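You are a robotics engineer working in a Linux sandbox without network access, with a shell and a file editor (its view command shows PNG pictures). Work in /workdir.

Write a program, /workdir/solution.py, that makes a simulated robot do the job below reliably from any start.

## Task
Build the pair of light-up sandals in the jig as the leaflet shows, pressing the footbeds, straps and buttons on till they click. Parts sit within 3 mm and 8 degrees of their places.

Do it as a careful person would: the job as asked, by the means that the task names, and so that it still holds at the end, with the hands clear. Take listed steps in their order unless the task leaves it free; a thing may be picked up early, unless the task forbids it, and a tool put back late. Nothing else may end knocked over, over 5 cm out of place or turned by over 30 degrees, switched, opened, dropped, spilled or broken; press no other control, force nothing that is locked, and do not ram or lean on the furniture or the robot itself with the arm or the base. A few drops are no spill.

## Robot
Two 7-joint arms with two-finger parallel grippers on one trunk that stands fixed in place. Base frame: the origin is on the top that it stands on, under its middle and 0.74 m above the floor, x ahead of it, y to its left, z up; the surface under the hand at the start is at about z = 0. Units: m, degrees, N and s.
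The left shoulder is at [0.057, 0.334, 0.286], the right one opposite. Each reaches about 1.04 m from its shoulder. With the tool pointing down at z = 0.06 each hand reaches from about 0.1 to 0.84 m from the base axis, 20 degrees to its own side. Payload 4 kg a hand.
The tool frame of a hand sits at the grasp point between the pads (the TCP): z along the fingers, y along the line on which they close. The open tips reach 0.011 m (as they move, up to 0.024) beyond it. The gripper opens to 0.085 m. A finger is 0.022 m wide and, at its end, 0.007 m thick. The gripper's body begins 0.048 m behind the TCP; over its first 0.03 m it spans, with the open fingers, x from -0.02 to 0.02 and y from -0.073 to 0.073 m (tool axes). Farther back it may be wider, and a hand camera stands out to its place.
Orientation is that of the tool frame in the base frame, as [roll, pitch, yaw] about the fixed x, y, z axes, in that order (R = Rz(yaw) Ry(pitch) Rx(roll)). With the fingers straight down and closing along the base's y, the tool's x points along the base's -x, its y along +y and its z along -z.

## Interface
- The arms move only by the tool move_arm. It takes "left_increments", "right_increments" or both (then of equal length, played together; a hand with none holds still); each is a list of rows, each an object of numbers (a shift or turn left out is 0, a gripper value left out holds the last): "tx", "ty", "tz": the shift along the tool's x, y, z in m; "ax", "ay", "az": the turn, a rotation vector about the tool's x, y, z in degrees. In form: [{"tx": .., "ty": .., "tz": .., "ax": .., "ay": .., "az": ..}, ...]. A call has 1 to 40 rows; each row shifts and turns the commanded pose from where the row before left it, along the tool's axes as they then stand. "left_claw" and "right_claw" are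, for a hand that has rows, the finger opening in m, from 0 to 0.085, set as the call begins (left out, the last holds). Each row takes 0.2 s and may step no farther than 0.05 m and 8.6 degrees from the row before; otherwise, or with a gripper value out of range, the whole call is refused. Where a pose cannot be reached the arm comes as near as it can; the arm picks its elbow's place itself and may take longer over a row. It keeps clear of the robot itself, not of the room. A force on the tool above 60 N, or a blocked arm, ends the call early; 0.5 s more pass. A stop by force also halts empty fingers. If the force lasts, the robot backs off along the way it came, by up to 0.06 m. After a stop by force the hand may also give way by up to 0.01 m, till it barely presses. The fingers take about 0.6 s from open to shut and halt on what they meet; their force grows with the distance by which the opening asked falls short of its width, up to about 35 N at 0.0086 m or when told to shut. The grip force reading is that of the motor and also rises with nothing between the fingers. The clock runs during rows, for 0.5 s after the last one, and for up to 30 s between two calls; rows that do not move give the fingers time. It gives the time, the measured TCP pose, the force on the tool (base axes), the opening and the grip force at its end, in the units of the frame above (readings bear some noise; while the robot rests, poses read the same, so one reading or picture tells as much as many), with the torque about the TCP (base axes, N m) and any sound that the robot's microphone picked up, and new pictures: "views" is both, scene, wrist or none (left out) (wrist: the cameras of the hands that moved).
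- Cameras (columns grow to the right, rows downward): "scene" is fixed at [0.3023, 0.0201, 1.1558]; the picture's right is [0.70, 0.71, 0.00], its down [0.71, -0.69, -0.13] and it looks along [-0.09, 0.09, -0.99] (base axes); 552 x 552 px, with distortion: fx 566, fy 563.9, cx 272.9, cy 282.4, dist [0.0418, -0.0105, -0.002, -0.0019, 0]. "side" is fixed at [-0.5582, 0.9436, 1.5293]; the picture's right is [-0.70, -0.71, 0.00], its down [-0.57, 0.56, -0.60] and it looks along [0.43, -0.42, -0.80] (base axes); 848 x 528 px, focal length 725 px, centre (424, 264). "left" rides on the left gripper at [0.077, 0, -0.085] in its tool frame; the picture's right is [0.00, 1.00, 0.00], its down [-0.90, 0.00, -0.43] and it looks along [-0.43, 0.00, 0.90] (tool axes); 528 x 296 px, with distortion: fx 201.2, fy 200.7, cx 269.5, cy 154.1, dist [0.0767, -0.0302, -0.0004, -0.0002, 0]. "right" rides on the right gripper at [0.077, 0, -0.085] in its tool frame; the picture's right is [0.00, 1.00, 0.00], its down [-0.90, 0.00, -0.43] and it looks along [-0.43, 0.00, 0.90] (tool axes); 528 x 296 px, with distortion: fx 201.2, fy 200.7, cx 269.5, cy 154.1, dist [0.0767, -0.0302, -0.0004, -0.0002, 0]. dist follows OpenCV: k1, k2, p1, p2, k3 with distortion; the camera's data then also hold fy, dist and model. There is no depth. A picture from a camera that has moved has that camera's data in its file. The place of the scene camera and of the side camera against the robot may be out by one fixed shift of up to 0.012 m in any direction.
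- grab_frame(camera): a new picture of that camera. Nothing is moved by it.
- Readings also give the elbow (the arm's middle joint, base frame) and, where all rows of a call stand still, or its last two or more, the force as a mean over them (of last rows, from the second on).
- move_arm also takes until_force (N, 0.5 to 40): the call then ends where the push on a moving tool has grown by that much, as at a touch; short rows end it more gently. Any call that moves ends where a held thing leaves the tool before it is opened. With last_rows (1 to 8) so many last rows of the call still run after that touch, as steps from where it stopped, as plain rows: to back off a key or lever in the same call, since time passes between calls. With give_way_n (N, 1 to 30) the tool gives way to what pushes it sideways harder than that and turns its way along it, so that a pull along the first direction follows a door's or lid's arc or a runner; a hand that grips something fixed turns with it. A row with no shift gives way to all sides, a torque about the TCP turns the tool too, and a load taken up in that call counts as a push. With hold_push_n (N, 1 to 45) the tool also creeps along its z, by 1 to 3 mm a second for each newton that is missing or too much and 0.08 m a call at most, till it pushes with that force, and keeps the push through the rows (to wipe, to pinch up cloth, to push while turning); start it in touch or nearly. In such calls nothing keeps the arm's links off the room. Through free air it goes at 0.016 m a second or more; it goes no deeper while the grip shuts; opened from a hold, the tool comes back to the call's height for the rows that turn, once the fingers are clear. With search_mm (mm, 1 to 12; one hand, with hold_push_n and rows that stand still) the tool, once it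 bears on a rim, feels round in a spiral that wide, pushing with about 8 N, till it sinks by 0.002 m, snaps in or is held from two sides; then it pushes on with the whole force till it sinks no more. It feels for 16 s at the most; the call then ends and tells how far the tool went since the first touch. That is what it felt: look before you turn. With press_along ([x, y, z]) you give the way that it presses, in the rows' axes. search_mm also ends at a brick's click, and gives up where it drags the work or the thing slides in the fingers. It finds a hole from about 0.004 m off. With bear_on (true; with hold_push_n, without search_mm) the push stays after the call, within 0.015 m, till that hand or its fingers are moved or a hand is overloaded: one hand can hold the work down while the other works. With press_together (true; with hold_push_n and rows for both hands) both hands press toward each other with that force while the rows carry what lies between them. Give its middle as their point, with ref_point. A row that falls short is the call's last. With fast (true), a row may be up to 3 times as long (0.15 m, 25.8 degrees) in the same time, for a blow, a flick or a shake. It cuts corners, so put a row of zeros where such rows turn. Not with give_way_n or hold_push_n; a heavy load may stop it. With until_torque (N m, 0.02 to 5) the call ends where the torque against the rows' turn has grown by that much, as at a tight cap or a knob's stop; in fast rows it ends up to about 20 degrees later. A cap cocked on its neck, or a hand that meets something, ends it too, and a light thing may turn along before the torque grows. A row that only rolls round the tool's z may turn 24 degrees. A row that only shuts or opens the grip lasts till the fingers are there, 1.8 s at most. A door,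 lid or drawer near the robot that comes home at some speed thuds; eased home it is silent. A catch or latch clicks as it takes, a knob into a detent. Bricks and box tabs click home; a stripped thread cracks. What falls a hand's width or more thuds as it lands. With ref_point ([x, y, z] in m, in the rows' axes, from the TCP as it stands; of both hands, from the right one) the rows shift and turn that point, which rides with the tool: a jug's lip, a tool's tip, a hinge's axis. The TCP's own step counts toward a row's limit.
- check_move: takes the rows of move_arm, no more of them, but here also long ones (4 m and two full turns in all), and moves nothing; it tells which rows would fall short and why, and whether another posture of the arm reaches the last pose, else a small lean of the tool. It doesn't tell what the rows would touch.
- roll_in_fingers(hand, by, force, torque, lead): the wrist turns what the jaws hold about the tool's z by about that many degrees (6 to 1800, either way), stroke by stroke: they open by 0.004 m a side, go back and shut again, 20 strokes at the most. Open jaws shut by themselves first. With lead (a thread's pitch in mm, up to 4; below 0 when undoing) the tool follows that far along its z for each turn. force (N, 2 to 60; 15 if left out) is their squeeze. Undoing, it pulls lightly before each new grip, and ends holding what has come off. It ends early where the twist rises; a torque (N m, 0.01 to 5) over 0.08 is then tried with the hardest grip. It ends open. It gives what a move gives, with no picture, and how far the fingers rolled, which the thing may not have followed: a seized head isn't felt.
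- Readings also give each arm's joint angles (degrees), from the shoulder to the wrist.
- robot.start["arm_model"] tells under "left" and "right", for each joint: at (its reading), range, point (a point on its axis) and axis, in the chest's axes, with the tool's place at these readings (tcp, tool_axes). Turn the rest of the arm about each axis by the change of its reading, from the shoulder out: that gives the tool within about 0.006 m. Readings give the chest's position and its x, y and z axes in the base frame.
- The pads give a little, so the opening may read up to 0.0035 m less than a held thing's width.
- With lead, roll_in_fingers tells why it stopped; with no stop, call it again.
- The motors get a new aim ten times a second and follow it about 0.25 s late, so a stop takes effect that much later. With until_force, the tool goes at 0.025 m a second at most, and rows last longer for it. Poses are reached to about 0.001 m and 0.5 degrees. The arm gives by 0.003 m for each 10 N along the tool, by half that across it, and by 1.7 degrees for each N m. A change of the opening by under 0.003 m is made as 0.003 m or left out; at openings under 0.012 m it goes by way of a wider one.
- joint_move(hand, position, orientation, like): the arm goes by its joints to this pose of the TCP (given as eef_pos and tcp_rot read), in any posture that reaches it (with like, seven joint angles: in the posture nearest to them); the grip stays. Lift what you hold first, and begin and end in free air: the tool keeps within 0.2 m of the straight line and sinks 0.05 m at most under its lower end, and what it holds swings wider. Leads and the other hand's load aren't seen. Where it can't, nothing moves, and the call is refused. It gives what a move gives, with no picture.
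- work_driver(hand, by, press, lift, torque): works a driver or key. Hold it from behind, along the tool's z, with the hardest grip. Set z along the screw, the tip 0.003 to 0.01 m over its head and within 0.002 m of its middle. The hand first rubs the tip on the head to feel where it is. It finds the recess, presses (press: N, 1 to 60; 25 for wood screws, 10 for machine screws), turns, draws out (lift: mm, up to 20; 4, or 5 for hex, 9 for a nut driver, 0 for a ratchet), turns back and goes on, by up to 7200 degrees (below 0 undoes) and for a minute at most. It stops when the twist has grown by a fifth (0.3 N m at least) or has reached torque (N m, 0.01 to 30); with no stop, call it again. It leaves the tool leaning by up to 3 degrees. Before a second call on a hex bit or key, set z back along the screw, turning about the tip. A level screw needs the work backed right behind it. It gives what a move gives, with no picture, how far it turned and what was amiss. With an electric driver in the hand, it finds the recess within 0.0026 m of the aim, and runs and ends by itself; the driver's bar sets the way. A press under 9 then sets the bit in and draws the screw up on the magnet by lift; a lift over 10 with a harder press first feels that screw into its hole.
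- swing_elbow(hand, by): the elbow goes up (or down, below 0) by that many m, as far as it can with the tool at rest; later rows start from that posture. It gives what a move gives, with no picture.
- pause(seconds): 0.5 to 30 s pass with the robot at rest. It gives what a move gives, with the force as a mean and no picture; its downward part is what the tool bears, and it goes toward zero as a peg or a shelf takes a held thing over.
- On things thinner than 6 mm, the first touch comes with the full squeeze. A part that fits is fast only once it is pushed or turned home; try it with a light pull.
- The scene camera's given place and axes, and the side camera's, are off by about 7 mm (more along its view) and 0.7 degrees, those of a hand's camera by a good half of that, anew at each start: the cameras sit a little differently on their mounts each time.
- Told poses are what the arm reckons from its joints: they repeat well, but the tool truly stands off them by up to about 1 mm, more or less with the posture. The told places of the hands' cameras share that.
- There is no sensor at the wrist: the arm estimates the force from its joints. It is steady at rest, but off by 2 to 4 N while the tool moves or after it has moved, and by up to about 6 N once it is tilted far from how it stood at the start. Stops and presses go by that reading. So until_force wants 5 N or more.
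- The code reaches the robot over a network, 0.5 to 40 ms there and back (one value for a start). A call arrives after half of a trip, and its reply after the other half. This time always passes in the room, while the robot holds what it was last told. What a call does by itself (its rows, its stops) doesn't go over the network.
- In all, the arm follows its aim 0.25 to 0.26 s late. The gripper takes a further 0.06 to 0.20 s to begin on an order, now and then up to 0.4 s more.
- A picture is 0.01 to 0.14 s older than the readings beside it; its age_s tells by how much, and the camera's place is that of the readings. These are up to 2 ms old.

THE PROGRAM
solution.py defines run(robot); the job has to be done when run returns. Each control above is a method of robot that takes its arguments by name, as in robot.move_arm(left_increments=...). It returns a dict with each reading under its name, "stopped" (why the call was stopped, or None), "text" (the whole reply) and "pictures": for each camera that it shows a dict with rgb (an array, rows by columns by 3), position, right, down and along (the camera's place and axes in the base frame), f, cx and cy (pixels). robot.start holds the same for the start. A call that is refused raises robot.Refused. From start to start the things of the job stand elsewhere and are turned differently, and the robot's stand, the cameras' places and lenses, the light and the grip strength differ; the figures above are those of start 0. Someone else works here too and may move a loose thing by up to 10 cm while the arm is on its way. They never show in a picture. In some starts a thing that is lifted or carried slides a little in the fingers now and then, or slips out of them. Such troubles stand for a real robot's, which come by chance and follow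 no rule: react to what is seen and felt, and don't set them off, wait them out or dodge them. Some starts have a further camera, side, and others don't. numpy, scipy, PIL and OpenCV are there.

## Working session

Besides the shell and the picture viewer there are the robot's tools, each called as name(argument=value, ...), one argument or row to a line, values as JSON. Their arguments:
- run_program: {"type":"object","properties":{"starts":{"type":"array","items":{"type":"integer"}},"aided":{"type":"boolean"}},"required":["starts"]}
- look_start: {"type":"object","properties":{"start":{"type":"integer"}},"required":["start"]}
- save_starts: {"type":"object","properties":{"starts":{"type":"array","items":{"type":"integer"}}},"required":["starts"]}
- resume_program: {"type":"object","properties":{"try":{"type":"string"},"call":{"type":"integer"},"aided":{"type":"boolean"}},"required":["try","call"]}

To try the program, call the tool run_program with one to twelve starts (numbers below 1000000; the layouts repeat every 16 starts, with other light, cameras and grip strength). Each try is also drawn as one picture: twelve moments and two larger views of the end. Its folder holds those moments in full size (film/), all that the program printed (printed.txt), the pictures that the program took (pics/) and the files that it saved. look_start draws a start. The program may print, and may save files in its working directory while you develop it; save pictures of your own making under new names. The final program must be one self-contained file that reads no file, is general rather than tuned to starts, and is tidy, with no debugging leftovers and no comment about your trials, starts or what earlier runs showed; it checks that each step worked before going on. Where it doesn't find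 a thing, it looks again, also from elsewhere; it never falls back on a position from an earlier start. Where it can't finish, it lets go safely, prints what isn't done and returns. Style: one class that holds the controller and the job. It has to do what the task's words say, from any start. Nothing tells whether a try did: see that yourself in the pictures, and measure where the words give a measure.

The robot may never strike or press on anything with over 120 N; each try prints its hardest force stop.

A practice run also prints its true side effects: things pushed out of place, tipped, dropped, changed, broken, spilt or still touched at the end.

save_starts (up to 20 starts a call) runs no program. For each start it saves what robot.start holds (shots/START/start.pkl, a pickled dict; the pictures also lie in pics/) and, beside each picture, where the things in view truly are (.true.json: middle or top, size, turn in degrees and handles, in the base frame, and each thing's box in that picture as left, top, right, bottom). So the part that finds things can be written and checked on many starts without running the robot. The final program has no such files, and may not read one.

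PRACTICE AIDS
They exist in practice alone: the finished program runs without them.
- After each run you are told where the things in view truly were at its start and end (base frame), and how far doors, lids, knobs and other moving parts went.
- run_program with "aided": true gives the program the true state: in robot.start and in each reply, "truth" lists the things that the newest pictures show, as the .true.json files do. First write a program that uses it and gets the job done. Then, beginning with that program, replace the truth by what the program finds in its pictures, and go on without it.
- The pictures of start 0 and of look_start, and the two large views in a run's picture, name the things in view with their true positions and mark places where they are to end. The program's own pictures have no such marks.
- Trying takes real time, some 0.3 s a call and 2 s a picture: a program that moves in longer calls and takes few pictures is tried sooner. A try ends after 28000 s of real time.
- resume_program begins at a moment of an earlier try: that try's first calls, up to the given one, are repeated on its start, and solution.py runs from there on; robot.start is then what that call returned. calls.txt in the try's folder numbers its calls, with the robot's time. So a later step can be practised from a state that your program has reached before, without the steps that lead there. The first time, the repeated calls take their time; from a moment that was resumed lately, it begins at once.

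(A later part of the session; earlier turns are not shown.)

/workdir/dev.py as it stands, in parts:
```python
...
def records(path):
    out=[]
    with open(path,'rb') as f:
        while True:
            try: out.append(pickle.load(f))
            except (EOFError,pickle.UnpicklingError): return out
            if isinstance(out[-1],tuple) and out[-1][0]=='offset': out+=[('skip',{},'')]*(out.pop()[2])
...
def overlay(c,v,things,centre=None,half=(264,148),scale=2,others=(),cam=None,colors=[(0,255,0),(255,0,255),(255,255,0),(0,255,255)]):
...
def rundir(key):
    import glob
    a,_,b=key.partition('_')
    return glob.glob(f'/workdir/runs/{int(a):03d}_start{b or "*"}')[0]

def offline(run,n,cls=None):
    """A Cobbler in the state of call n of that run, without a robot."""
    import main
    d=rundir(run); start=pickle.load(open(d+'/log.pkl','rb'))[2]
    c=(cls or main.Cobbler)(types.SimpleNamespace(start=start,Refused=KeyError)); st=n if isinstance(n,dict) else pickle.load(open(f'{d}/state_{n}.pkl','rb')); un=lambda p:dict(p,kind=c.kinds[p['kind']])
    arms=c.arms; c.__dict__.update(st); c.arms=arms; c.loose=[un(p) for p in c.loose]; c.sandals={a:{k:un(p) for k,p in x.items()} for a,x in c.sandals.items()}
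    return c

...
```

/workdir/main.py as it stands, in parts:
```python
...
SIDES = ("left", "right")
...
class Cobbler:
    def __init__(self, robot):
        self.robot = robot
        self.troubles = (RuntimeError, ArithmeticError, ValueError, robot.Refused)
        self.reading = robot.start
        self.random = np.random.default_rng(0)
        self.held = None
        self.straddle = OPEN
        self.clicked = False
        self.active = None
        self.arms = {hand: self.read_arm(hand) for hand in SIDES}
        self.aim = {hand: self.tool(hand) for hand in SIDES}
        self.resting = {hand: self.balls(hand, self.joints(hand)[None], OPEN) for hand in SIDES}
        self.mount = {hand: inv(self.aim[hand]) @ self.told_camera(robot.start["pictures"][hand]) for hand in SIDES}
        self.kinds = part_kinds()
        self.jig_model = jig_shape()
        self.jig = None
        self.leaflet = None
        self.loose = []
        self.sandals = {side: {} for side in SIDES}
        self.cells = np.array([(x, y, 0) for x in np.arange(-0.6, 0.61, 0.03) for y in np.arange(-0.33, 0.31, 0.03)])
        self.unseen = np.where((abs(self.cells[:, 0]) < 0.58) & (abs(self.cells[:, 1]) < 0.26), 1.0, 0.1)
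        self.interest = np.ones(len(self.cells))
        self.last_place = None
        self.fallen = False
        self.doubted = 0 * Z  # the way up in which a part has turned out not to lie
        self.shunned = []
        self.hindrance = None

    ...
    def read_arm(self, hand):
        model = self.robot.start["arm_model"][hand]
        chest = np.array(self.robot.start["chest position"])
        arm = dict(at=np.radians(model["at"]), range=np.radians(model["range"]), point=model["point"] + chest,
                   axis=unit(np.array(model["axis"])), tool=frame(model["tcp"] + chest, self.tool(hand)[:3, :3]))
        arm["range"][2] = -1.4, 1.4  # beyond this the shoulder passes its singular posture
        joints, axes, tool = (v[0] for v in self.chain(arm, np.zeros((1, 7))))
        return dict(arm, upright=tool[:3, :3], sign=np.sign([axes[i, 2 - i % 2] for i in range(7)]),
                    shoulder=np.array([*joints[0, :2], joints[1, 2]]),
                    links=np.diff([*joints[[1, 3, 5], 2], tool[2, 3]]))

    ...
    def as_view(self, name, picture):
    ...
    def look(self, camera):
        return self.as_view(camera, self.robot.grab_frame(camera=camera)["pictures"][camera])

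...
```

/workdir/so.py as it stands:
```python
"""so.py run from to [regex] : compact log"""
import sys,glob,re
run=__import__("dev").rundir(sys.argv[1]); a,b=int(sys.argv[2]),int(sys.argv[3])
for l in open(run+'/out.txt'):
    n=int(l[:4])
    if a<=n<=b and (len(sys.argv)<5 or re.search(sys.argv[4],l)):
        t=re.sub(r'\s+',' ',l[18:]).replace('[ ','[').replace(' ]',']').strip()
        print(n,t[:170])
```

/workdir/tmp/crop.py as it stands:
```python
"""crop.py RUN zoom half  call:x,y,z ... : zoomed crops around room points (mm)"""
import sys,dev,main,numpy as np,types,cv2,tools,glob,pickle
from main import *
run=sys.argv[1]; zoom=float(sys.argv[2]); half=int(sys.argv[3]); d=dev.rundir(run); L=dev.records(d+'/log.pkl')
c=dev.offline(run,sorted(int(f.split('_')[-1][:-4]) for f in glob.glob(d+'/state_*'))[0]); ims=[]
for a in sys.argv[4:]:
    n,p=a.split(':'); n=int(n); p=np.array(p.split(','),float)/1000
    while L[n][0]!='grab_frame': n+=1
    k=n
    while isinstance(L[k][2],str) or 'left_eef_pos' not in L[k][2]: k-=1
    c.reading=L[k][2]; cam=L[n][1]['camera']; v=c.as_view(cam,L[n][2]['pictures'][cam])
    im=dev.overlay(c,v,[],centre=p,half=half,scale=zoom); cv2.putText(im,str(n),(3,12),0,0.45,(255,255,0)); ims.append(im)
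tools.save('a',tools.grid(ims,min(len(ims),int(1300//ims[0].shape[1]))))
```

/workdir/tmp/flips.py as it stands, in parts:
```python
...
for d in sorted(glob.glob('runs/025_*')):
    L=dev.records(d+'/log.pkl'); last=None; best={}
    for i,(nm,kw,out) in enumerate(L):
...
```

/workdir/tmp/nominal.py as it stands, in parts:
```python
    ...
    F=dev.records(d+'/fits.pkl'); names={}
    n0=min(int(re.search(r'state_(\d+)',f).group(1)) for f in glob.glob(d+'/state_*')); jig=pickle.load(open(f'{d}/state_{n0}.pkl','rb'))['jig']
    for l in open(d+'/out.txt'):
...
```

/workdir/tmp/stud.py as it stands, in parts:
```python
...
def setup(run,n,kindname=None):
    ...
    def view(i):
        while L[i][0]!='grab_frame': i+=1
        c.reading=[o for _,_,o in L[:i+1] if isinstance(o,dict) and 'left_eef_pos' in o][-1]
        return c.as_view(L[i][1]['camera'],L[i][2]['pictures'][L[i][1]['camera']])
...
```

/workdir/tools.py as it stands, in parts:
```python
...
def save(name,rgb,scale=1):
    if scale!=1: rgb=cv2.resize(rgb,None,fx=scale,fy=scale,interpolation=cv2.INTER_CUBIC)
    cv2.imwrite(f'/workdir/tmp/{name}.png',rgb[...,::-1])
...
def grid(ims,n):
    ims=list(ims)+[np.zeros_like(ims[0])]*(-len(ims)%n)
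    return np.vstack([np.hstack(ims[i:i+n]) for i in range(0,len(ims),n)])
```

```bash
cd /workdir; cat > tmp/flip2.py <<'E'
import sys,dev,glob,re,numpy as np,cv2,tools,types
from main import *
rows=[]
for run,name in (('25_51','cushion'),('25_65','cushion'),('25_50','shank'),('25_65','shank')):
    d=dev.rundir(run); L=dev.records(d+'/log.pkl'); c=dev.offline(run,sorted(int(f.split('_')[-1][:-4]) for f in glob.glob(d+'/state_*'))[0]); C={0:[],1:[]}
    for i,(nm,kw,out) in enumerate(L):
        if isinstance(out,str): continue
        if 'left_eef_pos' in out: c.reading=out
        if nm=='grab_frame' and kw['camera'] in SIDES:
            for t in out.get('truth') or []:
                if name in t['name'] and t['centre'][2]<0.006:
                    dist=np.linalg.norm(np.array(t['centre'])-out['pictures'][kw['camera']]['position'])
                    if dist<0.21: C[t['tilt']>90].append((dist,i,t['centre'],c.as_view(kw['camera'],out['pictures'][kw['camera']])))
    for f in (0,1):
        for dist,i,p,v in sorted(C[f],key=lambda x:x[0])[:3]:
            im=dev.overlay(c,v,[],centre=p,half=32,scale=4); im=np.uint8(255*(im/255.)**0.6); cv2.putText(im,f'{i} {"flip" if f else "up"} {dist:.2f}',(3,12),0,0.45,(255,255,0)); rows.append(im)
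tools.save('a',tools.grid(rows,6))
E
./py tmp/flip2.py
```

```text
(no output)
```

View /workdir/tmp/a.png

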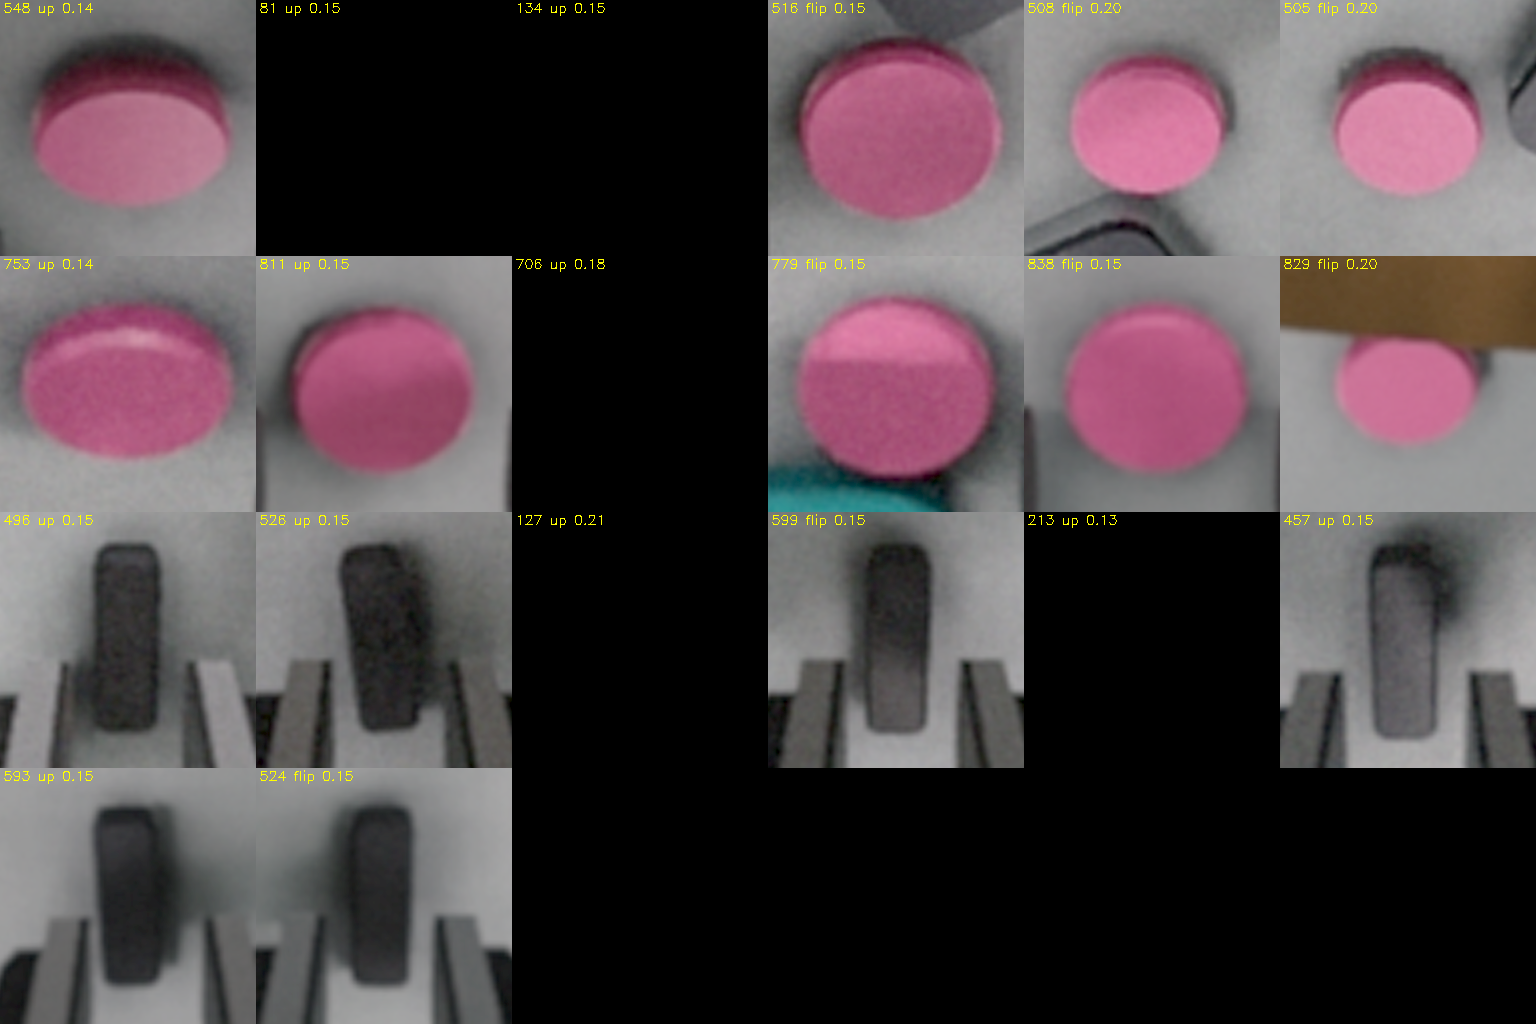

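```bash
cd /workdir; grep RESULT runs/025_start50/out.txt | tail -6 | cut -c1-150; ./py st.py 25_50 $(grep '==== left round' runs/025_start50/out.txt | cut -c1-4) max=16 name=round;  ./py st.py 25_51 1343 max=34 name='instep|heel'; ./py st.py 25_51 $(grep '==== left heel' runs/025_start51/out.txt | cut -c1-4) max=16
```

```text
1131 2883.7 r3164  RESULT True left instep strap None 45 s []
1206 3025.3 r3346  RESULT True right instep strap (1145, 'over') 142 s ['#1147 it slipped out of the finger']
1337 3478.4 r3816  RESULT False left heel strap (1220, 'way') 453 s ['#1222 it slipped out of the finger', "#1240 the fingers didn't get hold ", "#125
1372 3525.3 r3883  RESULT True right heel strap None 47 s []
1535 3929.2 r4202  RESULT True left round button (1406, 'low') 404 s ['#1408 it slipped out of the finger']
1846 4873.9 r4855  RESULT False right round button None 945 s ["#1581 it isn't where it was", "#1629 it isn't where it was", "#1646 the fingers didn't
round button
1372 > pick [261.7 453.7] 0 worth 0.5
1378 fit look_closely q0.63 at [261.53 453.84 -0.] -0.0
1382 grasp l z27.0 w15.5 g 31.8
1384 > set_aside
1389 put_down l z26.5 w15.5 g 31.8 "row 11 (left hand): force; the commanded pose now lies on the row's l
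1390       TRUE round button [ 336 -171    5] yaw -95 tilt 0
1392 > pick [335.4 -170.1] -75 worth 1.0
1397 fit look_closely q0.57 at [336.17 -170.72 -0.] -90.0
1401 grasp l z27.1 w15.5 g 29.8
1404 fit see_load q0.37 at [335.47 -170.05 112.] -90.1
1404 > place
1406 DROP low
1407       TRUE round button [300 224   8] yaw -87 tilt 87
1408 NOTE it slipped out of the fingers
1408 > search+++++++++++++++++++++++++++++
1506 > pick [441.5 -398.3] 0 worth 0.6
instep strap
1344 > pick [-57.2 158.3] 125 worth 0.4
1351 fit look_closely q0.94 at [-53.91 158.49 -0.] 125.6
1355 grasp r z66.2 w16.8 g 12.8
1358 fit see_load q0.83 at [-54.52 158.82 112.9] 125.2
1358 > place
1358 DROP lift
1359 drop r z178.2 w28.4 g 0.0 {'heard': 'thud'}
1359       TRUE instep strap [-127  304   10] yaw 34 tilt 86
1360 NOTE it slipped out of the fingers
1360 > search+
1378 > pick [-142.9 328.8] 33 worth 2.0
1389 grasp r z26.8 w2.4 g 24.2
1391 > set_aside
1400 put_down r z22.2 w2.4 g 23.9 "row 11 (right hand): force; the commanded pose now lies on the row's l
1401       TRUE instep strap [345 189  30] yaw 91 tilt 1
1403 > pick [343.5 189.1] 90 worth 1.0
1403       TRUE instep strap [340 188 123] yaw 102 tilt 10
1404       TRUE instep strap [384 202 163] yaw 54 tilt 40
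1405       TRUE instep strap [380  33  10] yaw -151 tilt 86
1407 fit look_again q0.00 at [343.56 189.11 0.] 90.0
1409 fit look_closely q0.00 at [343.56 189.11 0.] 90.0
1410 NOTE it isn't where it was
1410 > search+
1422 > pick [394.6 6.] -151 worth 2.0
1428 grasp r z26.8 w2.4 g 23.6
1430 > set_aside
1434 put_down r z22.2 w2.4 g 23.1 "row 11 (right hand): force; the commanded pose now lies on the row's l
1435       TRUE instep strap [314 131  30] yaw 89 tilt 0
1437 > pick [313.6 129.1] 90 worth 1.0
1437       TRUE instep strap [309 131 123] yaw 78 tilt 10
1438       TRUE instep strap [420 106  26] yaw 137 tilt 142
1441 fit look_again q0.00 at [313.61 129.15 0.] 90.0
1443 fit look_closely q0.00 at [313.61 129.15 0.] 90.0
1444 NOTE it isn't where it was
heel strap
1544 > pick [-66.5 339.3] -171 worth 0.5
1550 fit look_closely q0.67 at [-66.31 338.76 -0.] -169.0
1554 grasp r z54.2 w4.8 g 25.6
1556 > set_aside
1556 DROP lift
1557 drop r z146.5 w10.0 g 0.1 {'heard': 'thud, thud, thud, thud'}
1557       TRUE heel strap [-402 1184 -638] yaw -99 tilt 133
1558 drop r z146.5 w0.0 g 22.7 {'heard': 'thud, thud'}
1558 NOTE it slipped out of the fingers
1558       TRUE heel strap [-132 1287 -721] yaw -54 tilt 90
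1559 > search+++++++++++++++++++++++++++++
1677 > pick [341.5 -455.6] -173 worth 0.4
1682 fit look_closely q0.58 at [340.99 -454.99 -0.] -174.0
1686 grasp r z47.3 w48.0 g 4.5
1689 fit see_load q0.46 at [341.14 -453.93 93.75] -173.4
1689 > place
```

```bash
cd /workdir; ./py st.py 25_52 332 max=60 name='shank|outsole'; ./py st.py 25_52 686 max=36 name='footbed|outsole'
```

```text
arch shank
332 > pick [164.2 462.3] 85 worth 0.1
338 fit look_closely q0.62 at [166.39 460.24 -0.] 84.2
342 grasp l z25.9 w37.4 g 30.3
344 > set_aside
348 put_down l z26.0 w37.4 g 30.0 "row 11 (left hand): force; the commanded pose now lies on the row's l
349       TRUE arch shank [367 179   4] yaw 136 tilt 0
351 > pick [365.8 180.3] -45 worth 1.0
356 fit look_closely q0.81 at [366.13 177.55 -0.] -44.5
360 grasp l z28.4 w11.9 g 33.0
363 fit see_load q0.94 at [365.99 177.57 111.69] -44.5
363 > place
364 DROP over
365 drop l z138.6 w15.7 g 0.0 {'heard': 'thud'}
365       TRUE arch shank [279 166   4] yaw 124 tilt 0
366 NOTE it slipped out of the fingers
367 > search
379 > pick [277.8 167.5] -55 worth 2.0
385 grasp r z24.9 w37.4 g 30.1
387 > set_aside
391 put_down r z25.7 w37.4 g 29.9 "row 11 (right hand): force; the commanded pose now lies on the row's 
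394 > pick [365.8 180.3] -45 worth 1.0
399       TRUE arch shank [278 151   4] yaw 134 tilt 0
400 fit look_closely q0.00 at [367.55 179.61 -0.] -45.0
402 fit look_again q0.00 at [367.55 179.61 -0.] -45.0
402 NOTE it isn't where it was
402 > search+
423 > pick [266.2 230.4] -69 worth 2.0
430 grasp l z32.5 w27.3 g 0.4
430 NOTE the fingers didn't get hold of it
431 > search
442 > pick [70.3 247.8] -97 worth 1.0
442 NOTE no hand can get at it
442 > pick [78.8 247.7] 173 worth 0.5
448 fit look_again q0.63 at [78.71 249.07 0.] 172.7
448 NOTE it isn't where it was
448 > pick [70.3 247.8] -97 worth 1.0
451 fit look_again q0.59 at [71.88 245.55 -0.] -95.3
451 NOTE it isn't where it was
451 > pick [277.9 148.8] 134 worth 0.0
457 fit look_closely q0.67 at [279.47 151.97 -0.] 133.8
461 grasp r z28.2 w11.9 g 32.5
464 fit see_load q0.73 at [279.4 152.29 111.68] 133.9
464 > place
466 fit see_load q0.73 at [265.18 24.19 110.16] 90.1
466 fit see_seat q0.83 at [276.37 23.53 10.97] -90.2
469 fit see_seat q0.80 at [276.71 23.09 10.92] -90.4
469 > enter home z 44.2
475       TRUE arch shank [265  23  19] yaw 90 tilt 0
476 > press_from_above
right footbed
686 > pick [248.6 261.2] -90 worth 0.6
693 fit look_closely q0.94 at [247.87 262.16 0.] -90.1
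697 grasp r z27.2 w40.3 g 14.9
700 fit see_load q0.92 at [247.25 262.22 112.05] -90.3
700 > place
701 DROP over
702       TRUE right footbed [281 -84  31] yaw -91 tilt 2
703 NOTE it slipped out of the fingers
703 > search
713 > pick [279.6 -83.9] -91 worth 2.0
719 grasp r z52.2 w59.2 g 32.1
721 > set_aside
722       TRUE right outsole [ 288 -147   23] yaw -126 tilt 13
725 put_down r z25.8 w59.2 g 31.5 "row 10 (right hand): force; the commanded pose now lies on the row's 
726       TRUE right footbed [332 180   5] yaw -90 tilt 0
728 > pick [331.4 180.1] -90 worth 1.0
733 fit look_closely q0.99 at [333.12 180.21 -0.] -90.2
737 grasp r z26.8 w40.3 g 14.8
740 fit see_load q0.97 at [333.01 180.13 111.72] -90.3
740 > place
742 fit see_load q0.94 at [276.1 -82.99 110.57] -89.9
742 fit see_seat q0.37 at [276.45 -85.39 10.92] -92.3
744       TRUE right outsole [ 288 -146   24] yaw -124 tilt 4
745 fit see_load q0.90 at [276.54 -85.16 36.87] -92.1
745 fit see_seat q0.21 at [277.17 -84.91 10.9] -92.4
745 NOTE its seat isn't where it should be
746 > set_aside
750 put_down r z27.0 w40.3 g 14.7 "row 11 (right hand): force; the commanded pose now lies on the row's 
753 > pick [331.4 180.1] -90 worth 1.0
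758 fit look_closely q0.94 at [330.2 180.42 0.] -90.1
762 grasp r z26.6 w40.3 g 14.2
765 fit see_load q0.94 at [329.51 180.09 113.61] -90.2
765 > place
767 fit see_load q0.83 at [275.79 -83.23 110.13] -90.2
767 fit see_seat q0.76 at [275.25 -82.94 10.94] -89.5
770 fit see_load q0.85 at [275.12 -83.28 37.22] -89.8
```

```bash
cd /workdir; python3 so.py 25_52 379 402 | cut -c1-150; cat tmp/tr.py | head -5 | cut -c1-150;  ./py tmp/tr.py 25_52 shank 360 404 | tail; ./py tmp/crop.py 25_52 3 70 372:279,166,4 375:279,166,4 377:279,166,4 389:365,180,4  398:365,180,4 404:278,151,4
```

```text
379 > pick [277.84 167.53] -55 worth 2.00
379 > travel right [278.7 166.43 134.71] yaw 125 lean 0
381 hover r z134.7 err [0.2 -0.43 -0.01] F [1.2, 0.7, -0.4] w44.4 g 0.2
382 pick r z50.1 err [0.2 0.17 0.05] F [0.7, 1.3, 0.0] w44.4 g 0.0
383 pick r z24.7 err [-0.1 0.27 -0.01] F [1.6, 1.8, 0.5] w44.4 g 0.0
384 grasp r z24.9 err [-0.1 0.27 0.19] F [1.5, 1.8, 0.9] w37.4 g 30.8
385 grasp r z24.9 err [-0.1 0.27 0.19] F [1.5, 1.8, 0.9] w37.4 g 30.1
386 pick r z35.1 err [-0.1 0.37 0.39] F [1.9, 0.5, 0.5] w37.4 g 30.9
387 rise r z137.4 err [0.5 0.37 0.53] F [1.9, 0.2, -0.1] w37.4 g 30.6
387 > set_aside
387 > travel right [361.26 184.83 133.67] yaw 135 lean 19
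390 put_down r z48.5 err [-0.46 -0.23 -0.17] F [2.2, 2.5, 1.4] w37.4 g 30.6
391 put_down r z25.7 err [0. 0. 0.] F [1.2, 2.1, 1.5] w37.4 g 29.9 {'stopped': "stopped in row 11 (right hand): the force on the tool changed by as mu
392 put_down r z25.6 err [0.1 0.1 -0.1] F [1.3, 2.1, 1.6] w40.9 g 0.1
393 let_go r z25.6 err [0.1 0.1 -0.1] F [1.3, 2.2, 1.6] w44.8 g 0.1
394 rise r z131.7 err [-0.1 -0.2 0.19] F [1.8, 3.2, 0.0] w44.8 g 0.1
394 > pick [365.8 180.31] -45 worth 1.00
394 > travel right [365.8 180.31 138.2] yaw -135 lean 0
397 hover r z138.4 err [0. -0.21 0.2] F [1.9, 0.4, 0.4] w17.5 g 0.1
399 pick r z48.7 err [-0.55 -0.41 -0.1] F [1.6, 2.2, 0.8] w17.5 g 0.1
400 fit look_closely q0.00 d [-0. -0. 0.] [0. 0. -0.] at [367.55 179.61 -0.] -45.0
401 rise r z134.1 err [-0.35 -0.51 -0.16] F [3.4, 1.3, 0.9] w17.5 g 0.1
402 fit look_again q0.00 d [-0. -0. 0.] [0. 0. -0.] at [367.55 179.61 -0.] -45.0
402 NOTE arch shank for the left sandal: it isn't where it was
402 > search
"""tr.py run name from to: truth of things with that name, when they change; with the tool"""
import sys,dev,main,numpy as np
run,name,a,b=sys.argv[1],sys.argv[2],int(sys.argv[3]),int(sys.argv[4])
L=dev.records(dev.rundir(run)+'/log.pkl'); seen=set(); last=None
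for i,(nm,kw,out) in enumerate(L):
364 joint t823 arch shank [267  24 114] yaw 91.0 tilt 1 [0.109, 0.118] in tool [ 2  0 24]  
365 move_ t824 arch shank [279 166   4] yaw 124.0 tilt 0 [0.0, 0.009] in tool -  thud
384 move_ t874 arch shank [278 166   4] yaw 125.0 tilt 0 [0.0, 0.009] in tool [ 0 -1 21]  
386 move_ t877 arch shank [278 166  14] yaw 125.0 tilt 0 [0.01, 0.019] in tool [ 0 -1 21]  
387 move_ t879 arch shank [279 166 117] yaw 125.0 tilt 0 [0.112, 0.121] in tool [-1  0 20]  
388 joint t884 arch shank [366 180 114] yaw 135.0 tilt 19 [0.108, 0.12] in tool [ 0 -1 21]  
390 move_ t886 arch shank [365 180  29] yaw 135.0 tilt 19 [0.023, 0.035] in tool [ 1  0 20]  
391 move_ t889 arch shank [366 180   6] yaw 135.0 tilt 19 [0.0, 0.012] in tool [ 0  0 21] stopped in row 11 (right hand): the force on the t 
392 move_ t890 arch shank [366 179   4] yaw 135.0 tilt 0 [0.0, 0.009] in tool [ 0 -1 23]  
399 move_ t907 arch shank [278 151   4] yaw 134.0 tilt 0 [0.0, 0.009] in tool -  
```

View /workdir/tmp/a.png

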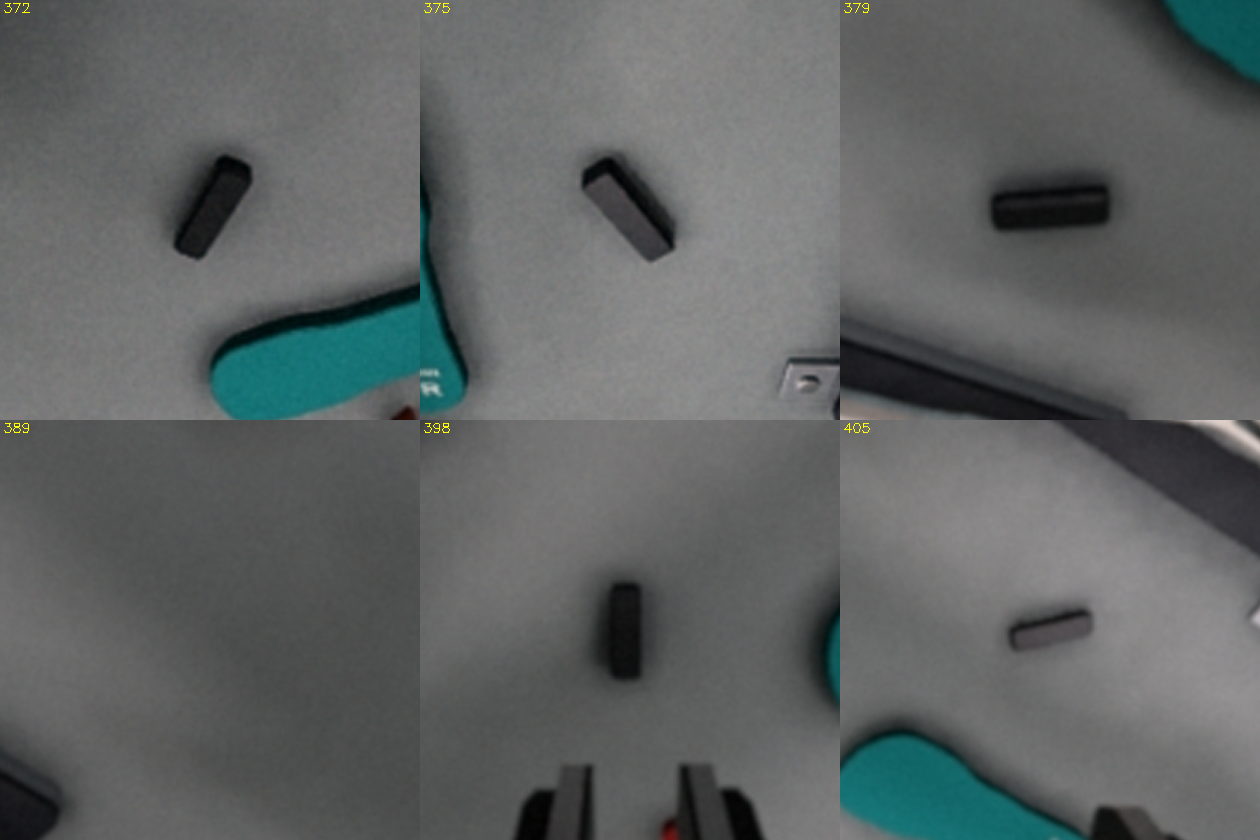

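```bash
cd /workdir; ./py st.py 25_53 $(grep '==== left instep' runs/025_start53/out.txt | cut -c1-4) max=22; ./py st.py 25_54 577 max=75 | grep -v 'fit see'
```

```text
instep strap
851 > pick [78.6 54.7] 36 worth 0.3
858 fit look_closely q0.90 at [80.38 55.96 -0.] 35.7
862 grasp r z65.9 w16.4 g 17.4
864 > set_aside
865 DROP way
866 drop r z178.7 w28.0 g 0.0 {'heard': 'thud, thud'}
866       TRUE instep strap [ -41   -7 -471] yaw -18 tilt 22
867 drop r z178.7 w12.9 g 0.1 {'heard': 'thud, thud, thud'}
867 NOTE it slipped out of the fingers
867 > search+++++++++++++++++++++++++++++
867       TRUE instep strap [ 524   38 -730] yaw -167 tilt 87
937 > pick [9.7 -235.5] 106 worth 0.3
943 fit look_closely q0.83 at [12.87 -234.6 -0.] 105.0
947 grasp l z66.8 w16.4 g 16.9
949 > set_aside
954 put_down l z67.0 w16.4 g 17.2 "row 11 (left hand): force; the commanded pose now lies on the row's l
957 > search+++++++++++++++++++++++++++++
1065 > pick [335.6 160.1] -90 worth 1.0
1070 fit look_closely q0.80 at [336.39 158.87 -0.] -89.6
1074 grasp l z66.8 w16.4 g 14.7
1077 fit see_load q0.60 at [336.47 158.82 112.09] -89.7
1077 > place
toe strap
577 > pick [349.6 50.7] 133 worth 0.6
582 fit look_closely q0.62 at [348.99 51.33 0.] 132.8
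586 grasp r z55.2 w16.7 g 11.6
589 > place
590 DROP way
591 drop r z168.2 w27.7 g 0.1 {'heard': 'thud'}
591       TRUE toe strap [220 187  10] yaw 115 tilt 85
592 NOTE it slipped out of the fingers
592 > search+
605 > pick [241.3 197.5] -65 worth 2.0
611 grasp r z27.0 w2.7 g 26.0
613 > set_aside
618 put_down r z22.2 w2.7 g 25.5 "row 11 (right hand): force; the commanded pose now lies on the row's l
619       TRUE toe strap [304 113  28] yaw -92 tilt 5
620       TRUE toe strap [303 113  25] yaw -93 tilt 0
621 > pick [303.7 109.5] 90 worth 1.0
621       TRUE toe strap [297 112 126] yaw -107 tilt 14
622       TRUE toe strap [479  55  22] yaw -168 tilt 149
625 fit look_again q0.00 at [303.79 109.58 0.] 90.0
627 fit look_closely q0.00 at [303.79 109.58 0.] 90.0
628 NOTE it isn't where it was
628 > search
637 > pick [475.8 66.5] 12 worth 2.0
644 grasp r z49.2 w2.7 g 25.4
646 > set_aside
651 put_down r z22.3 w2.7 g 25.6 "row 11 (right hand): force; the commanded pose now lies on the row's l
652       TRUE toe strap [301 169  10] yaw -94 tilt 85
654 > search
666 > pick [276.9 170.7] 86 worth 2.0
673 grasp r z20.1 w62.7 g 5.1
675 > set_aside
680 put_down r z24.5 w62.3 g 4.0 "row 11 (right hand): force; the commanded pose now lies on the row's l
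681       TRUE toe strap [324 110  10] yaw -90 tilt 85
683 > search
693 > pick [300.0 109.6] 90 worth 2.0
700 grasp r z20.2 w62.7 g 4.8
701 NOTE it slipped out of the fingers
702 rise r z32.7 w61.9 g 4.0 'row 1 (right hand): the held thing left the tool; the commanded pose is no
702 > search+++++++++++++++++++++++++++++
851 > pick [97.4 -422.7] -25 worth 0.2
854 fit look_again q0.54 at [101.12 -423.81 0.] -24.4
856 fit look_closely q0.37 at [101.96 -424.21 0.] -24.4
857 NOTE it isn't where it was
858 > search+
858       TRUE toe strap [ 112 -430   28] yaw -116 tilt 12
878 > pick [100.5 -423.6] 156 worth 1.0
878 NOTE no hand can get at it
878 > pick [107.8 -427.7] 65 worth 2.0
878 NOTE no hand can get at it
878 > pick [100.5 -423.6] 156 worth 1.0
878 NOTE no hand can get at it
878 > pick [107.8 -427.7] 65 worth 2.0
878 NOTE no hand can get at it
```

```bash
cd /workdir; python3 so.py 25_54 693 712 | cut -c1-170;  ./py tmp/tr.py 25_54 'toe' 698 880 | cut -c1-110| head -20; grep -E '^ 86[4-6] ' runs/025_start53/out.txt | cut -c1-120; grep -m1 'see_seat' runs/025_start53/out.txt
```

```text
693 > pick [300.06 109.65] 90 worth 2.00
693 > travel right [320.08 109.68 129.14] yaw -0 lean 14
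696 hover r z129.2 err [0.22 -0.48 0.06] F [0.1, -0.5, 1.5] w77.9 g 0.0
697 pick r z57.0 err [-0.38 -0.08 -0.46] F [0.5, -1.7, 1.1] w77.9 g 0.0
698 pick r z18.9 err [-0.78 -0.78 -0.24] F [0.6, -1.0, -0.5] w77.9 g 0.1
699 grasp r z20.2 err [-0.48 0.12 1.06] F [0.9, 0.0, 2.3] w62.7 g 4.6
700 grasp r z20.2 err [-0.48 0.12 1.06] F [1.0, 0.0, 2.4] w62.7 g 4.8
701 pick r z29.4 err [-0.48 -0.58 0.26] F [0.6, -1.2, -0.1] w60.4 g 0.2
701 NOTE toe strap for the left sandal: it slipped out of the fingers
702 rise r z32.7 err [0. 0. 0.] F [-0.4, -1.0, -0.2] w61.9 g 4.0 {'stopped': 'stopped in row 1 (right hand): the held thing left the tool; the commanded pose is now the m
702 > search
702 > travel right [336.49 111.34 195.28] yaw -120 lean 0
704 > travel right [321.72 180.13 131.7] yaw -150 lean 25
708 > travel right [377.41 180.13 131.7] yaw -30 lean 25
710 > travel left [377.41 180.13 131.7] yaw -30 lean 25
710 > travel right [444.9 -330. 660.] yaw -0 lean 50
698 move_ t1485 toe strap [324 110  10] yaw -90.0 tilt 85 [-0.003, 0.023] in tool [ 7 -1  8]  
698 move_ t1485 toe strap [ 101 -424   25] yaw -24.0 tilt 0 [0.0, 0.05] in tool -  
699 move_ t1487 toe strap [326 110  10] yaw -90.0 tilt 85 [-0.003, 0.023] in tool [9 0 8]  
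701 move_ t1490 toe strap [323 109  10] yaw -90.0 tilt 85 [-0.003, 0.023] in tool [ 8  0 18]  
702 move_ t1491 toe strap [323 109  14] yaw -90.0 tilt 85 [0.0, 0.027] in tool [ 8  0 17] stopped in row 1 (ri
703 joint t1497 toe strap [333 105 177] yaw 150.0 tilt 71 [0.158, 0.196] in tool [ 7  0 18]  
706 joint t1504 toe strap [300 140 133] yaw -72.0 tilt 61 [0.109, 0.158] in tool [ 8  0 18]  
707 joint t1513 toe strap [323 181 112] yaw 120.0 tilt 96 [0.098, 0.126] in tool [ 7  0 18]  
711 joint t1514 toe strap [400 164 152] yaw 104.0 tilt 97 [0.134, 0.171] in tool [ 7  0 18]  
712 joint t1522 toe strap [ 463 -331  654] yaw -90.0 tilt 21 [0.627, 0.682] in tool [ 7  1 18]  
732 joint t1594 toe strap [ 531 -502  305] yaw 174.0 tilt 80 [0.274, 0.337] in tool [ 8  0 18]  
733 joint t1596 toe strap [ 507 -350  111] yaw 150.0 tilt 96 [0.097, 0.125] in tool [ 8 -1 18]  
735 joint t1596 toe strap [ 507 -350  112] yaw 150.0 tilt 96 [0.098, 0.126] in tool [ 8  0 18]  
737 joint t1598 toe strap [ 503 -407  167] yaw 130.0 tilt 98 [0.147, 0.188] in tool [ 8  0 18]  
738 joint t1599 toe strap [ 495 -338  112] yaw 120.0 tilt 96 [0.098, 0.126] in tool [ 8  0 18]  
740 joint t1603 toe strap [ 526 -546  312] yaw 106.0 tilt 114 [0.281, 0.343] in tool [ 7  0 18]  
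741 joint t1607 toe strap [282 -70 177] yaw -90.0 tilt 71 [0.158, 0.196] in tool [ 8  0 18]  
743 joint t1614 toe strap [162 -72 112] yaw 89.0 tilt 96 [0.098, 0.126] in tool [ 7  0 19]  
745 joint t1617 toe strap [177 -52 140] yaw 23.0 tilt 75 [0.119, 0.162] in tool [ 8  1 18]  
746 joint t1622 toe strap [209 -99 112] yaw -150.0 tilt 96 [0.098, 0.126] in tool [ 8 -1 18]  
 864 1746.2 r1991      rise r z178.3 err [ 0.42 -0.06  0.23] F [0.7, -0.5, -2.0] w16.4 g 17.6 
 864 1746.2 r1991    > set_aside 
 864 1746.2 r1994      > travel right [135.6   90.2  178.97] yaw 27 lean 26
 865 1750.2 r1999      DROP way
 866 1751.7 r2001      drop r z178.7 err [ 0.09 -0.41 -0.27] F [3.2, -0.3, -1.7] w28.0 g 0.0 {'heard': 'thud, thud'}
  68  210.0 r 227      fit see_seat q0.93 d [ 0.58 -0.12  0.04] [-0.   -0.01 -0.04] at [275.52 -80.62   0.07] -90.0
```

```bash
cd /workdir; ./py st.py 25_58 521 max=34 | grep -v 'fit see'; ./py st.py 25_58 653 max=14 | grep -v 'fit see';  ./py st.py 25_58 1550 max=50 | grep -v 'fit see_l'
```

```text
left footbed
521 > pick [243.3 -408.1] -110 worth 0.4
527 fit look_closely q0.70 at [240.56 -408.35 -0.] -110.1
531 grasp r z22.8 w52.1 g 14.0
533 > set_aside
537 put_down r z23.0 w52.1 g 13.3 "row 11 (right hand): force; the commanded pose now lies on the row's 
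538       TRUE left footbed [302  51   5] yaw -90 tilt 0
540 > pick [301.0 50.4] -90 worth 1.0
545 fit look_closely q0.96 at [301.24 51.01 -0.] -90.1
549 grasp r z26.5 w40.5 g 14.0
552 > place
554 DROP low
555       TRUE left footbed [276 -76  30] yaw -90 tilt 0
556 NOTE it slipped out of the fingers
557 > search
568 > pick [276.1 -77.1] -90 worth 2.0
574 grasp l z53.1 w46.4 g 31.8
576 > set_aside
579 put_down l z78.6 w33.3 g 0.0 'row 4 (left hand): the held thing left the tool; the commanded pose is
579 NOTE it slipped out of the fingers
579       TRUE left footbed [323 102   5] yaw 80 tilt 180
580 > search+++++++++++++++++++++++++++++
right footbed
653 > pick [321.0 103.7] -100 worth 0.5
658 fit look_closely q0.77 at [322.49 102.41 -0.] -100.0
662 grasp l z21.0 w52.4 g 10.9
664 > set_aside
668 put_down l z34.4 w52.4 g 11.2 "row 7 (left hand): force; the commanded pose now lies on the row's li
669       TRUE left footbed [361  80  14] yaw 89 tilt 172
671 > search
679 > pick [361.2 78.8] -90 worth 2.0
685 grasp l z30.4 w52.4 g 11.3
687 > set_aside
692 put_down l z42.9 w52.4 g 11.6 "row 3 (left hand): force; the commanded pose now lies on the row's li
693       TRUE left footbed [459 143  21] yaw -46 tilt 168
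695 > search
703 > pick [458.4 142.6] 134 worth 2.0
round button
1551 > pick [430.1 -117.6] -0 worth 0.5
1556 fit look_closely q0.75 at [430.58 -117.48 -0.] -0.0
1560 grasp l z27.0 w15.6 g 31.2
1562 rise l z139.6 w4.7 g 0.1 'row 9 (left hand): the held thing left the tool; the commanded pose is now
1562 NOTE it slipped out of the fingers
1562 > search
1562       TRUE round button [415 -85   6] yaw 53 tilt 176
1573 > pick [415.1 -85.6] 12 worth 2.0
1579 grasp l z26.2 w15.6 g 30.5
1581 > set_aside
1586 put_down l z22.7 w15.6 g 30.8 "row 11 (left hand): force; the commanded pose now lies on the row's l
1587       TRUE round button [396 206   8] yaw 179 tilt 90
1589 > search
1601 > pick [395.7 211.8] -15 worth 2.0
1608 grasp l z27.8 w15.6 g 29.5
1610 > set_aside
1614 put_down l z22.6 w15.6 g 29.6 "row 10 (left hand): force; the commanded pose now lies on the row's l
1615       TRUE round button [395 162   8] yaw 11 tilt 90
1617 > pick [395.3 170.0] -120 worth 1.0
1626 fit look_closely q0.48 at [395.7 160.42 -0.] -120.0
1630 grasp l z27.1 w17.3 g 31.5
1633 > place
1635 fit see_seat q0.97 at [273.88 -77.31 18.66] -90.2
1638 fit see_seat q0.93 at [273.46 -77.67 18.63] -90.6
1638 > enter home z 101.1
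1750 NOTE it doesn't go into its seat
1751 > set_aside
1755 put_down l z26.7 w17.3 g 31.7 "row 11 (left hand): force; the commanded pose now lies on the row's l
1756       TRUE round button [394  83   8] yaw -12 tilt 87
1758 > search
1769 > pick [392.1 80.5] 63 worth 2.0
1775 grasp l z28.5 w16.3 g 31.9
1777 > set_aside
1782 put_down l z24.6 w16.3 g 31.4 "row 10 (left hand): force; the commanded pose now lies on the row's l
1783       TRUE round button [366 101   5] yaw -65 tilt 180
1785 > pick [365.4 110.1] 90 worth 1.0
1794 fit look_closely q1.00 at [366.47 100.14 -0.] 90.0
1798 grasp l z27.1 w15.6 g 31.3
1801 > place
1803 fit see_seat q0.97 at [273.76 -77.24 18.67] -90.4
1806 fit see_seat q0.93 at [273.67 -77.99 18.66] -90.3
1806 > enter home z 101.2
1901 NOTE it doesn't go into its seat
1902 > set_aside
```

```bash
cd /workdir; ./py tmp/crop.py 25_58 6 26 1556:430,-117,5 1590:396,206,8 1594:396,206,8 1597:396,206,8 1601:396,206,8 1626:395,162,8 1762:394,83,8 1765:394,83,8 1769:394,83,8 1790:366,101,5 1794:366,101,5 1801:366,101,110;  python3 so.py 25_58 1589 1617 'travel|pick' | cut -c1-150;  python3 so.py 25_58 580 600 | cut -c1-150
```

```text
1590 > travel left [395.37 171.95 195.79] yaw -90 lean 0
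1593 > travel left [383.19 197.71 111.34] yaw -150 lean 25
1595 > travel left [409.28 197.71 111.34] yaw -30 lean 25
1598 > travel left [396.23 220.31 111.34] yaw 90 lean 25
1601 > pick [395.77 211.82] -15 worth 2.00
1601 > travel left [393.46 199.29 138.18] yaw -86 lean 39
1605 pick l z57.8 err [0.04 0.21 -0.7] F [-1.0, -0.3, 1.0] w21.7 g 0.0
1606 pick l z27.9 err [0.14 0.51 -0.28] F [0.3, -0.9, 2.2] w21.7 g 0.1
1609 pick l z38.0 err [0.14 0.31 -0.18] F [-1.6, -1.1, -1.5] w15.6 g 29.8
1610 > travel left [394.78 150.04 130.8] yaw 90 lean 56
1617 > pick [395.33 170.09] -120 worth 1.00
1617 > travel left [395.33 170.09 137.15] yaw 120 lean 0
580 rise l z133.4 err [0.1 -0.2 0.38] F [1.1, 1.0, 0.2] w33.3 g 0.1
580 > search
581 vantage l z133.2 err [0.1 -0.1 0.18] F [1.1, 1.0, 0.2] w85.1 g 0.1
581 > travel left [275.44 -38.09 195.79] yaw -90 lean 0
583 > travel left [328.43 45.2 153.78] yaw -90 lean 25
585 > travel left [372.32 121.22 153.78] yaw 30 lean 25
587 > travel right [284.54 121.22 153.78] yaw 150 lean 25
587 > travel left [445. 329.9 660.] yaw -0 lean 50
590 > search
590 > travel right [276.97 -98.96 195.79] yaw -150 lean 0
592 > search
592 > travel right [276.98 -128.96 195.79] yaw -150 lean 0
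594 > search
594 > travel right [276.98 -128.96 195.79] yaw -150 lean 0
596 > search
596 > travel right [276.35 -161.34 195.79] yaw 120 lean 0
598 > search
598 > travel right [274.59 -98.32 195.79] yaw -60 lean 0
600 > search
600 > travel right [273.97 -160.7 195.79] yaw 30 lean 0
```

View /workdir/tmp/a.png

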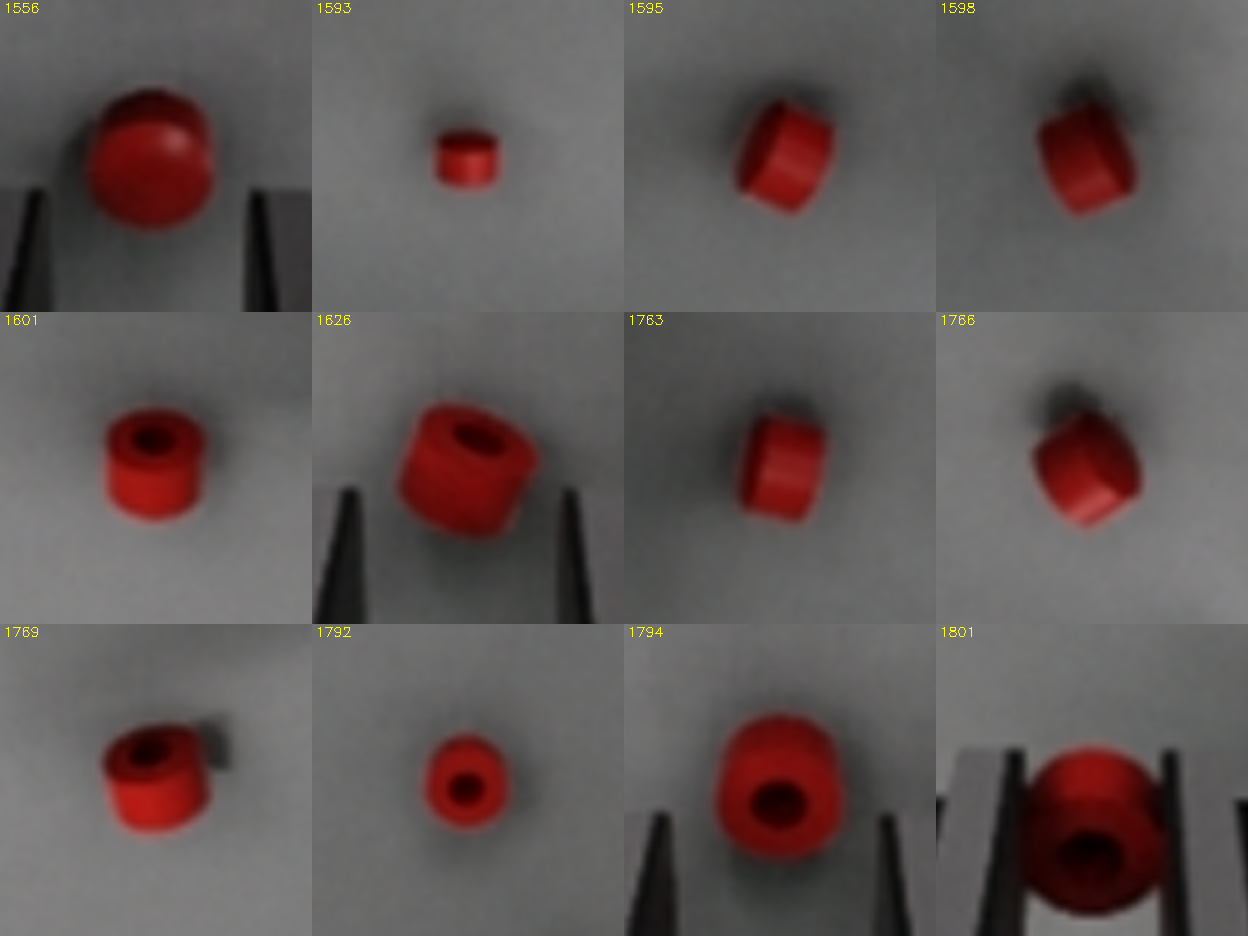

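```bash
cd /workdir; ./py tmp/tr.py 25_58 round 1604 1617 | grep -v ' -7[0-9] \| -4[0-9][0-9] ' | cut -c1-110;  ./py tmp/tr.py 25_58 round 1772 1785 | cut -c1-110; python3 so.py 25_58 1769 1785 'travel|pick|put' | cut -c1-150; ./py tmp/stud.py 25_58 1550 1763 1766 1769 half=25;  ./py tmp/stud.py 25_58 521 585 587 590 half=110
```

```text
1604 move_ t3252 round button [396 206   8] yaw 179.0 tilt 90 [-0.001, 0.017] in tool -  
1609 move_ t3262 round button [396 206  19] yaw 179.0 tilt 90 [0.01, 0.027] in tool [ 7  0 19]  
1610 move_ t3264 round button [395 206 119] yaw 178.0 tilt 90 [0.11, 0.127] in tool [ 7  0 19]  
1611 joint t3277 round button [395 170 126] yaw 76.0 tilt 4 [0.12, 0.131] in tool [ 7  0 19]  
1613 move_ t3279 round button [395 170  40] yaw 76.0 tilt 4 [0.034, 0.046] in tool [ 7  0 20]  
1614 move_ t3281 round button [395 170  18] yaw 76.0 tilt 4 [0.012, 0.024] in tool [ 7  0 19] stopped in row 1
1615 move_ t3283 round button [395 162   8] yaw 11.0 tilt 90 [-0.003, 0.019] in tool [-5  0 18]  
1772 move_ t3454 round button [394  83   8] yaw -12.0 tilt 87 [-0.003, 0.018] in tool [-1  4 51]  
1774 move_ t3457 round button [394  83   8] yaw -17.0 tilt 88 [-0.003, 0.019] in tool [-1  0 21]  
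1776 move_ t3460 round button [393  83  18] yaw -17.0 tilt 88 [0.007, 0.029] in tool [-1 -1 21]  
1777 move_ t3462 round button [393  83 119] yaw -17.0 tilt 88 [0.108, 0.129] in tool [-1  0 20]  
1778 joint t3466 round button [369 121 140] yaw -18.0 tilt 97 [0.129, 0.152] in tool [ 0  0 21]  
1779 joint t3470 round button [365 111 118] yaw -57.0 tilt 133 [0.107, 0.128] in tool [-1  0 20]  
1781 move_ t3472 round button [365 111  33] yaw -57.0 tilt 133 [0.023, 0.043] in tool [-1  0 21]  
1782 move_ t3474 round button [365 111  10] yaw -57.0 tilt 133 [-0.001, 0.02] in tool [-1  0 21] stopped in ro
1783 move_ t3476 round button [366 101   5] yaw -65.0 tilt 180 [0.0, 0.011] in tool [-11   1  17]  
1769 > pick [392.11 80.5] 63 worth 2.00
1769 > travel left [395.9 82.6 137.91] yaw 57 lean 6
1772 pick l z59.2 err [-0.3 0.4 -0.14] F [-0.2, -0.5, -0.2] w22.0 g 0.1
1773 pick l z27.7 err [-0.2 0.2 -0.21] F [0.1, -0.5, -0.5] w22.0 g 0.1
1776 pick l z38.5 err [-0.1 -0.2 0.59] F [-0.1, 0.5, -1.2] w16.3 g 31.6
1777 > travel left [365.27 96.05 132.51] yaw 90 lean 47
1781 put_down l z48.1 err [-0.07 0.05 0.59] F [-1.0, -0.6, 1.2] w16.3 g 31.5
1782 put_down l z24.6 err [0. 0. 0.] F [-0.6, -0.2, 1.5] w16.3 g 31.4 {'stopped': "stopped in row 10 (left hand): the force on the tool changed by as 
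1783 put_down l z24.7 err [0.3 -0.4 0.1] F [0.6, -0.5, 0.8] w19.2 g 0.0
1785 > pick [365.46 110.18] 90 worth 1.00
1785 > travel left [365.46 110.18 137.15] yaw 120 lean 0
place [392.89  82.67  12.  ]
0.724 [394.08  83.4    7.51] up [-0.31 -0.33  0.89] yaw 3
0.266 [ 473.26 -182.59    4.39] up [ 0.05  0.17 -0.98] yaw -177
0.737 [394.95  84.05   8.65] up [-0.13 -0.42  0.9 ] yaw -9
0.793 [394.56  83.04   8.15] up [-0.22  0.53  0.82] yaw 5
0.870 [394.46  83.43   8.24] up [-0.99  0.09 -0.12] yaw 35
0.787 [394.43  83.07   8.04] up [ 0.59 -0.1   0.8 ] yaw 132
0.803 [394.45  83.64   8.63] up [0.67 0.29 0.69] yaw -159
0.822 [394.42  83.5    8.41] up [-0.71  0.18  0.68] yaw 71
0.787 [394.16  83.36   7.65] up [-0.32 -0.49  0.81] yaw 117
place [326.83  95.67  12.  ]
```

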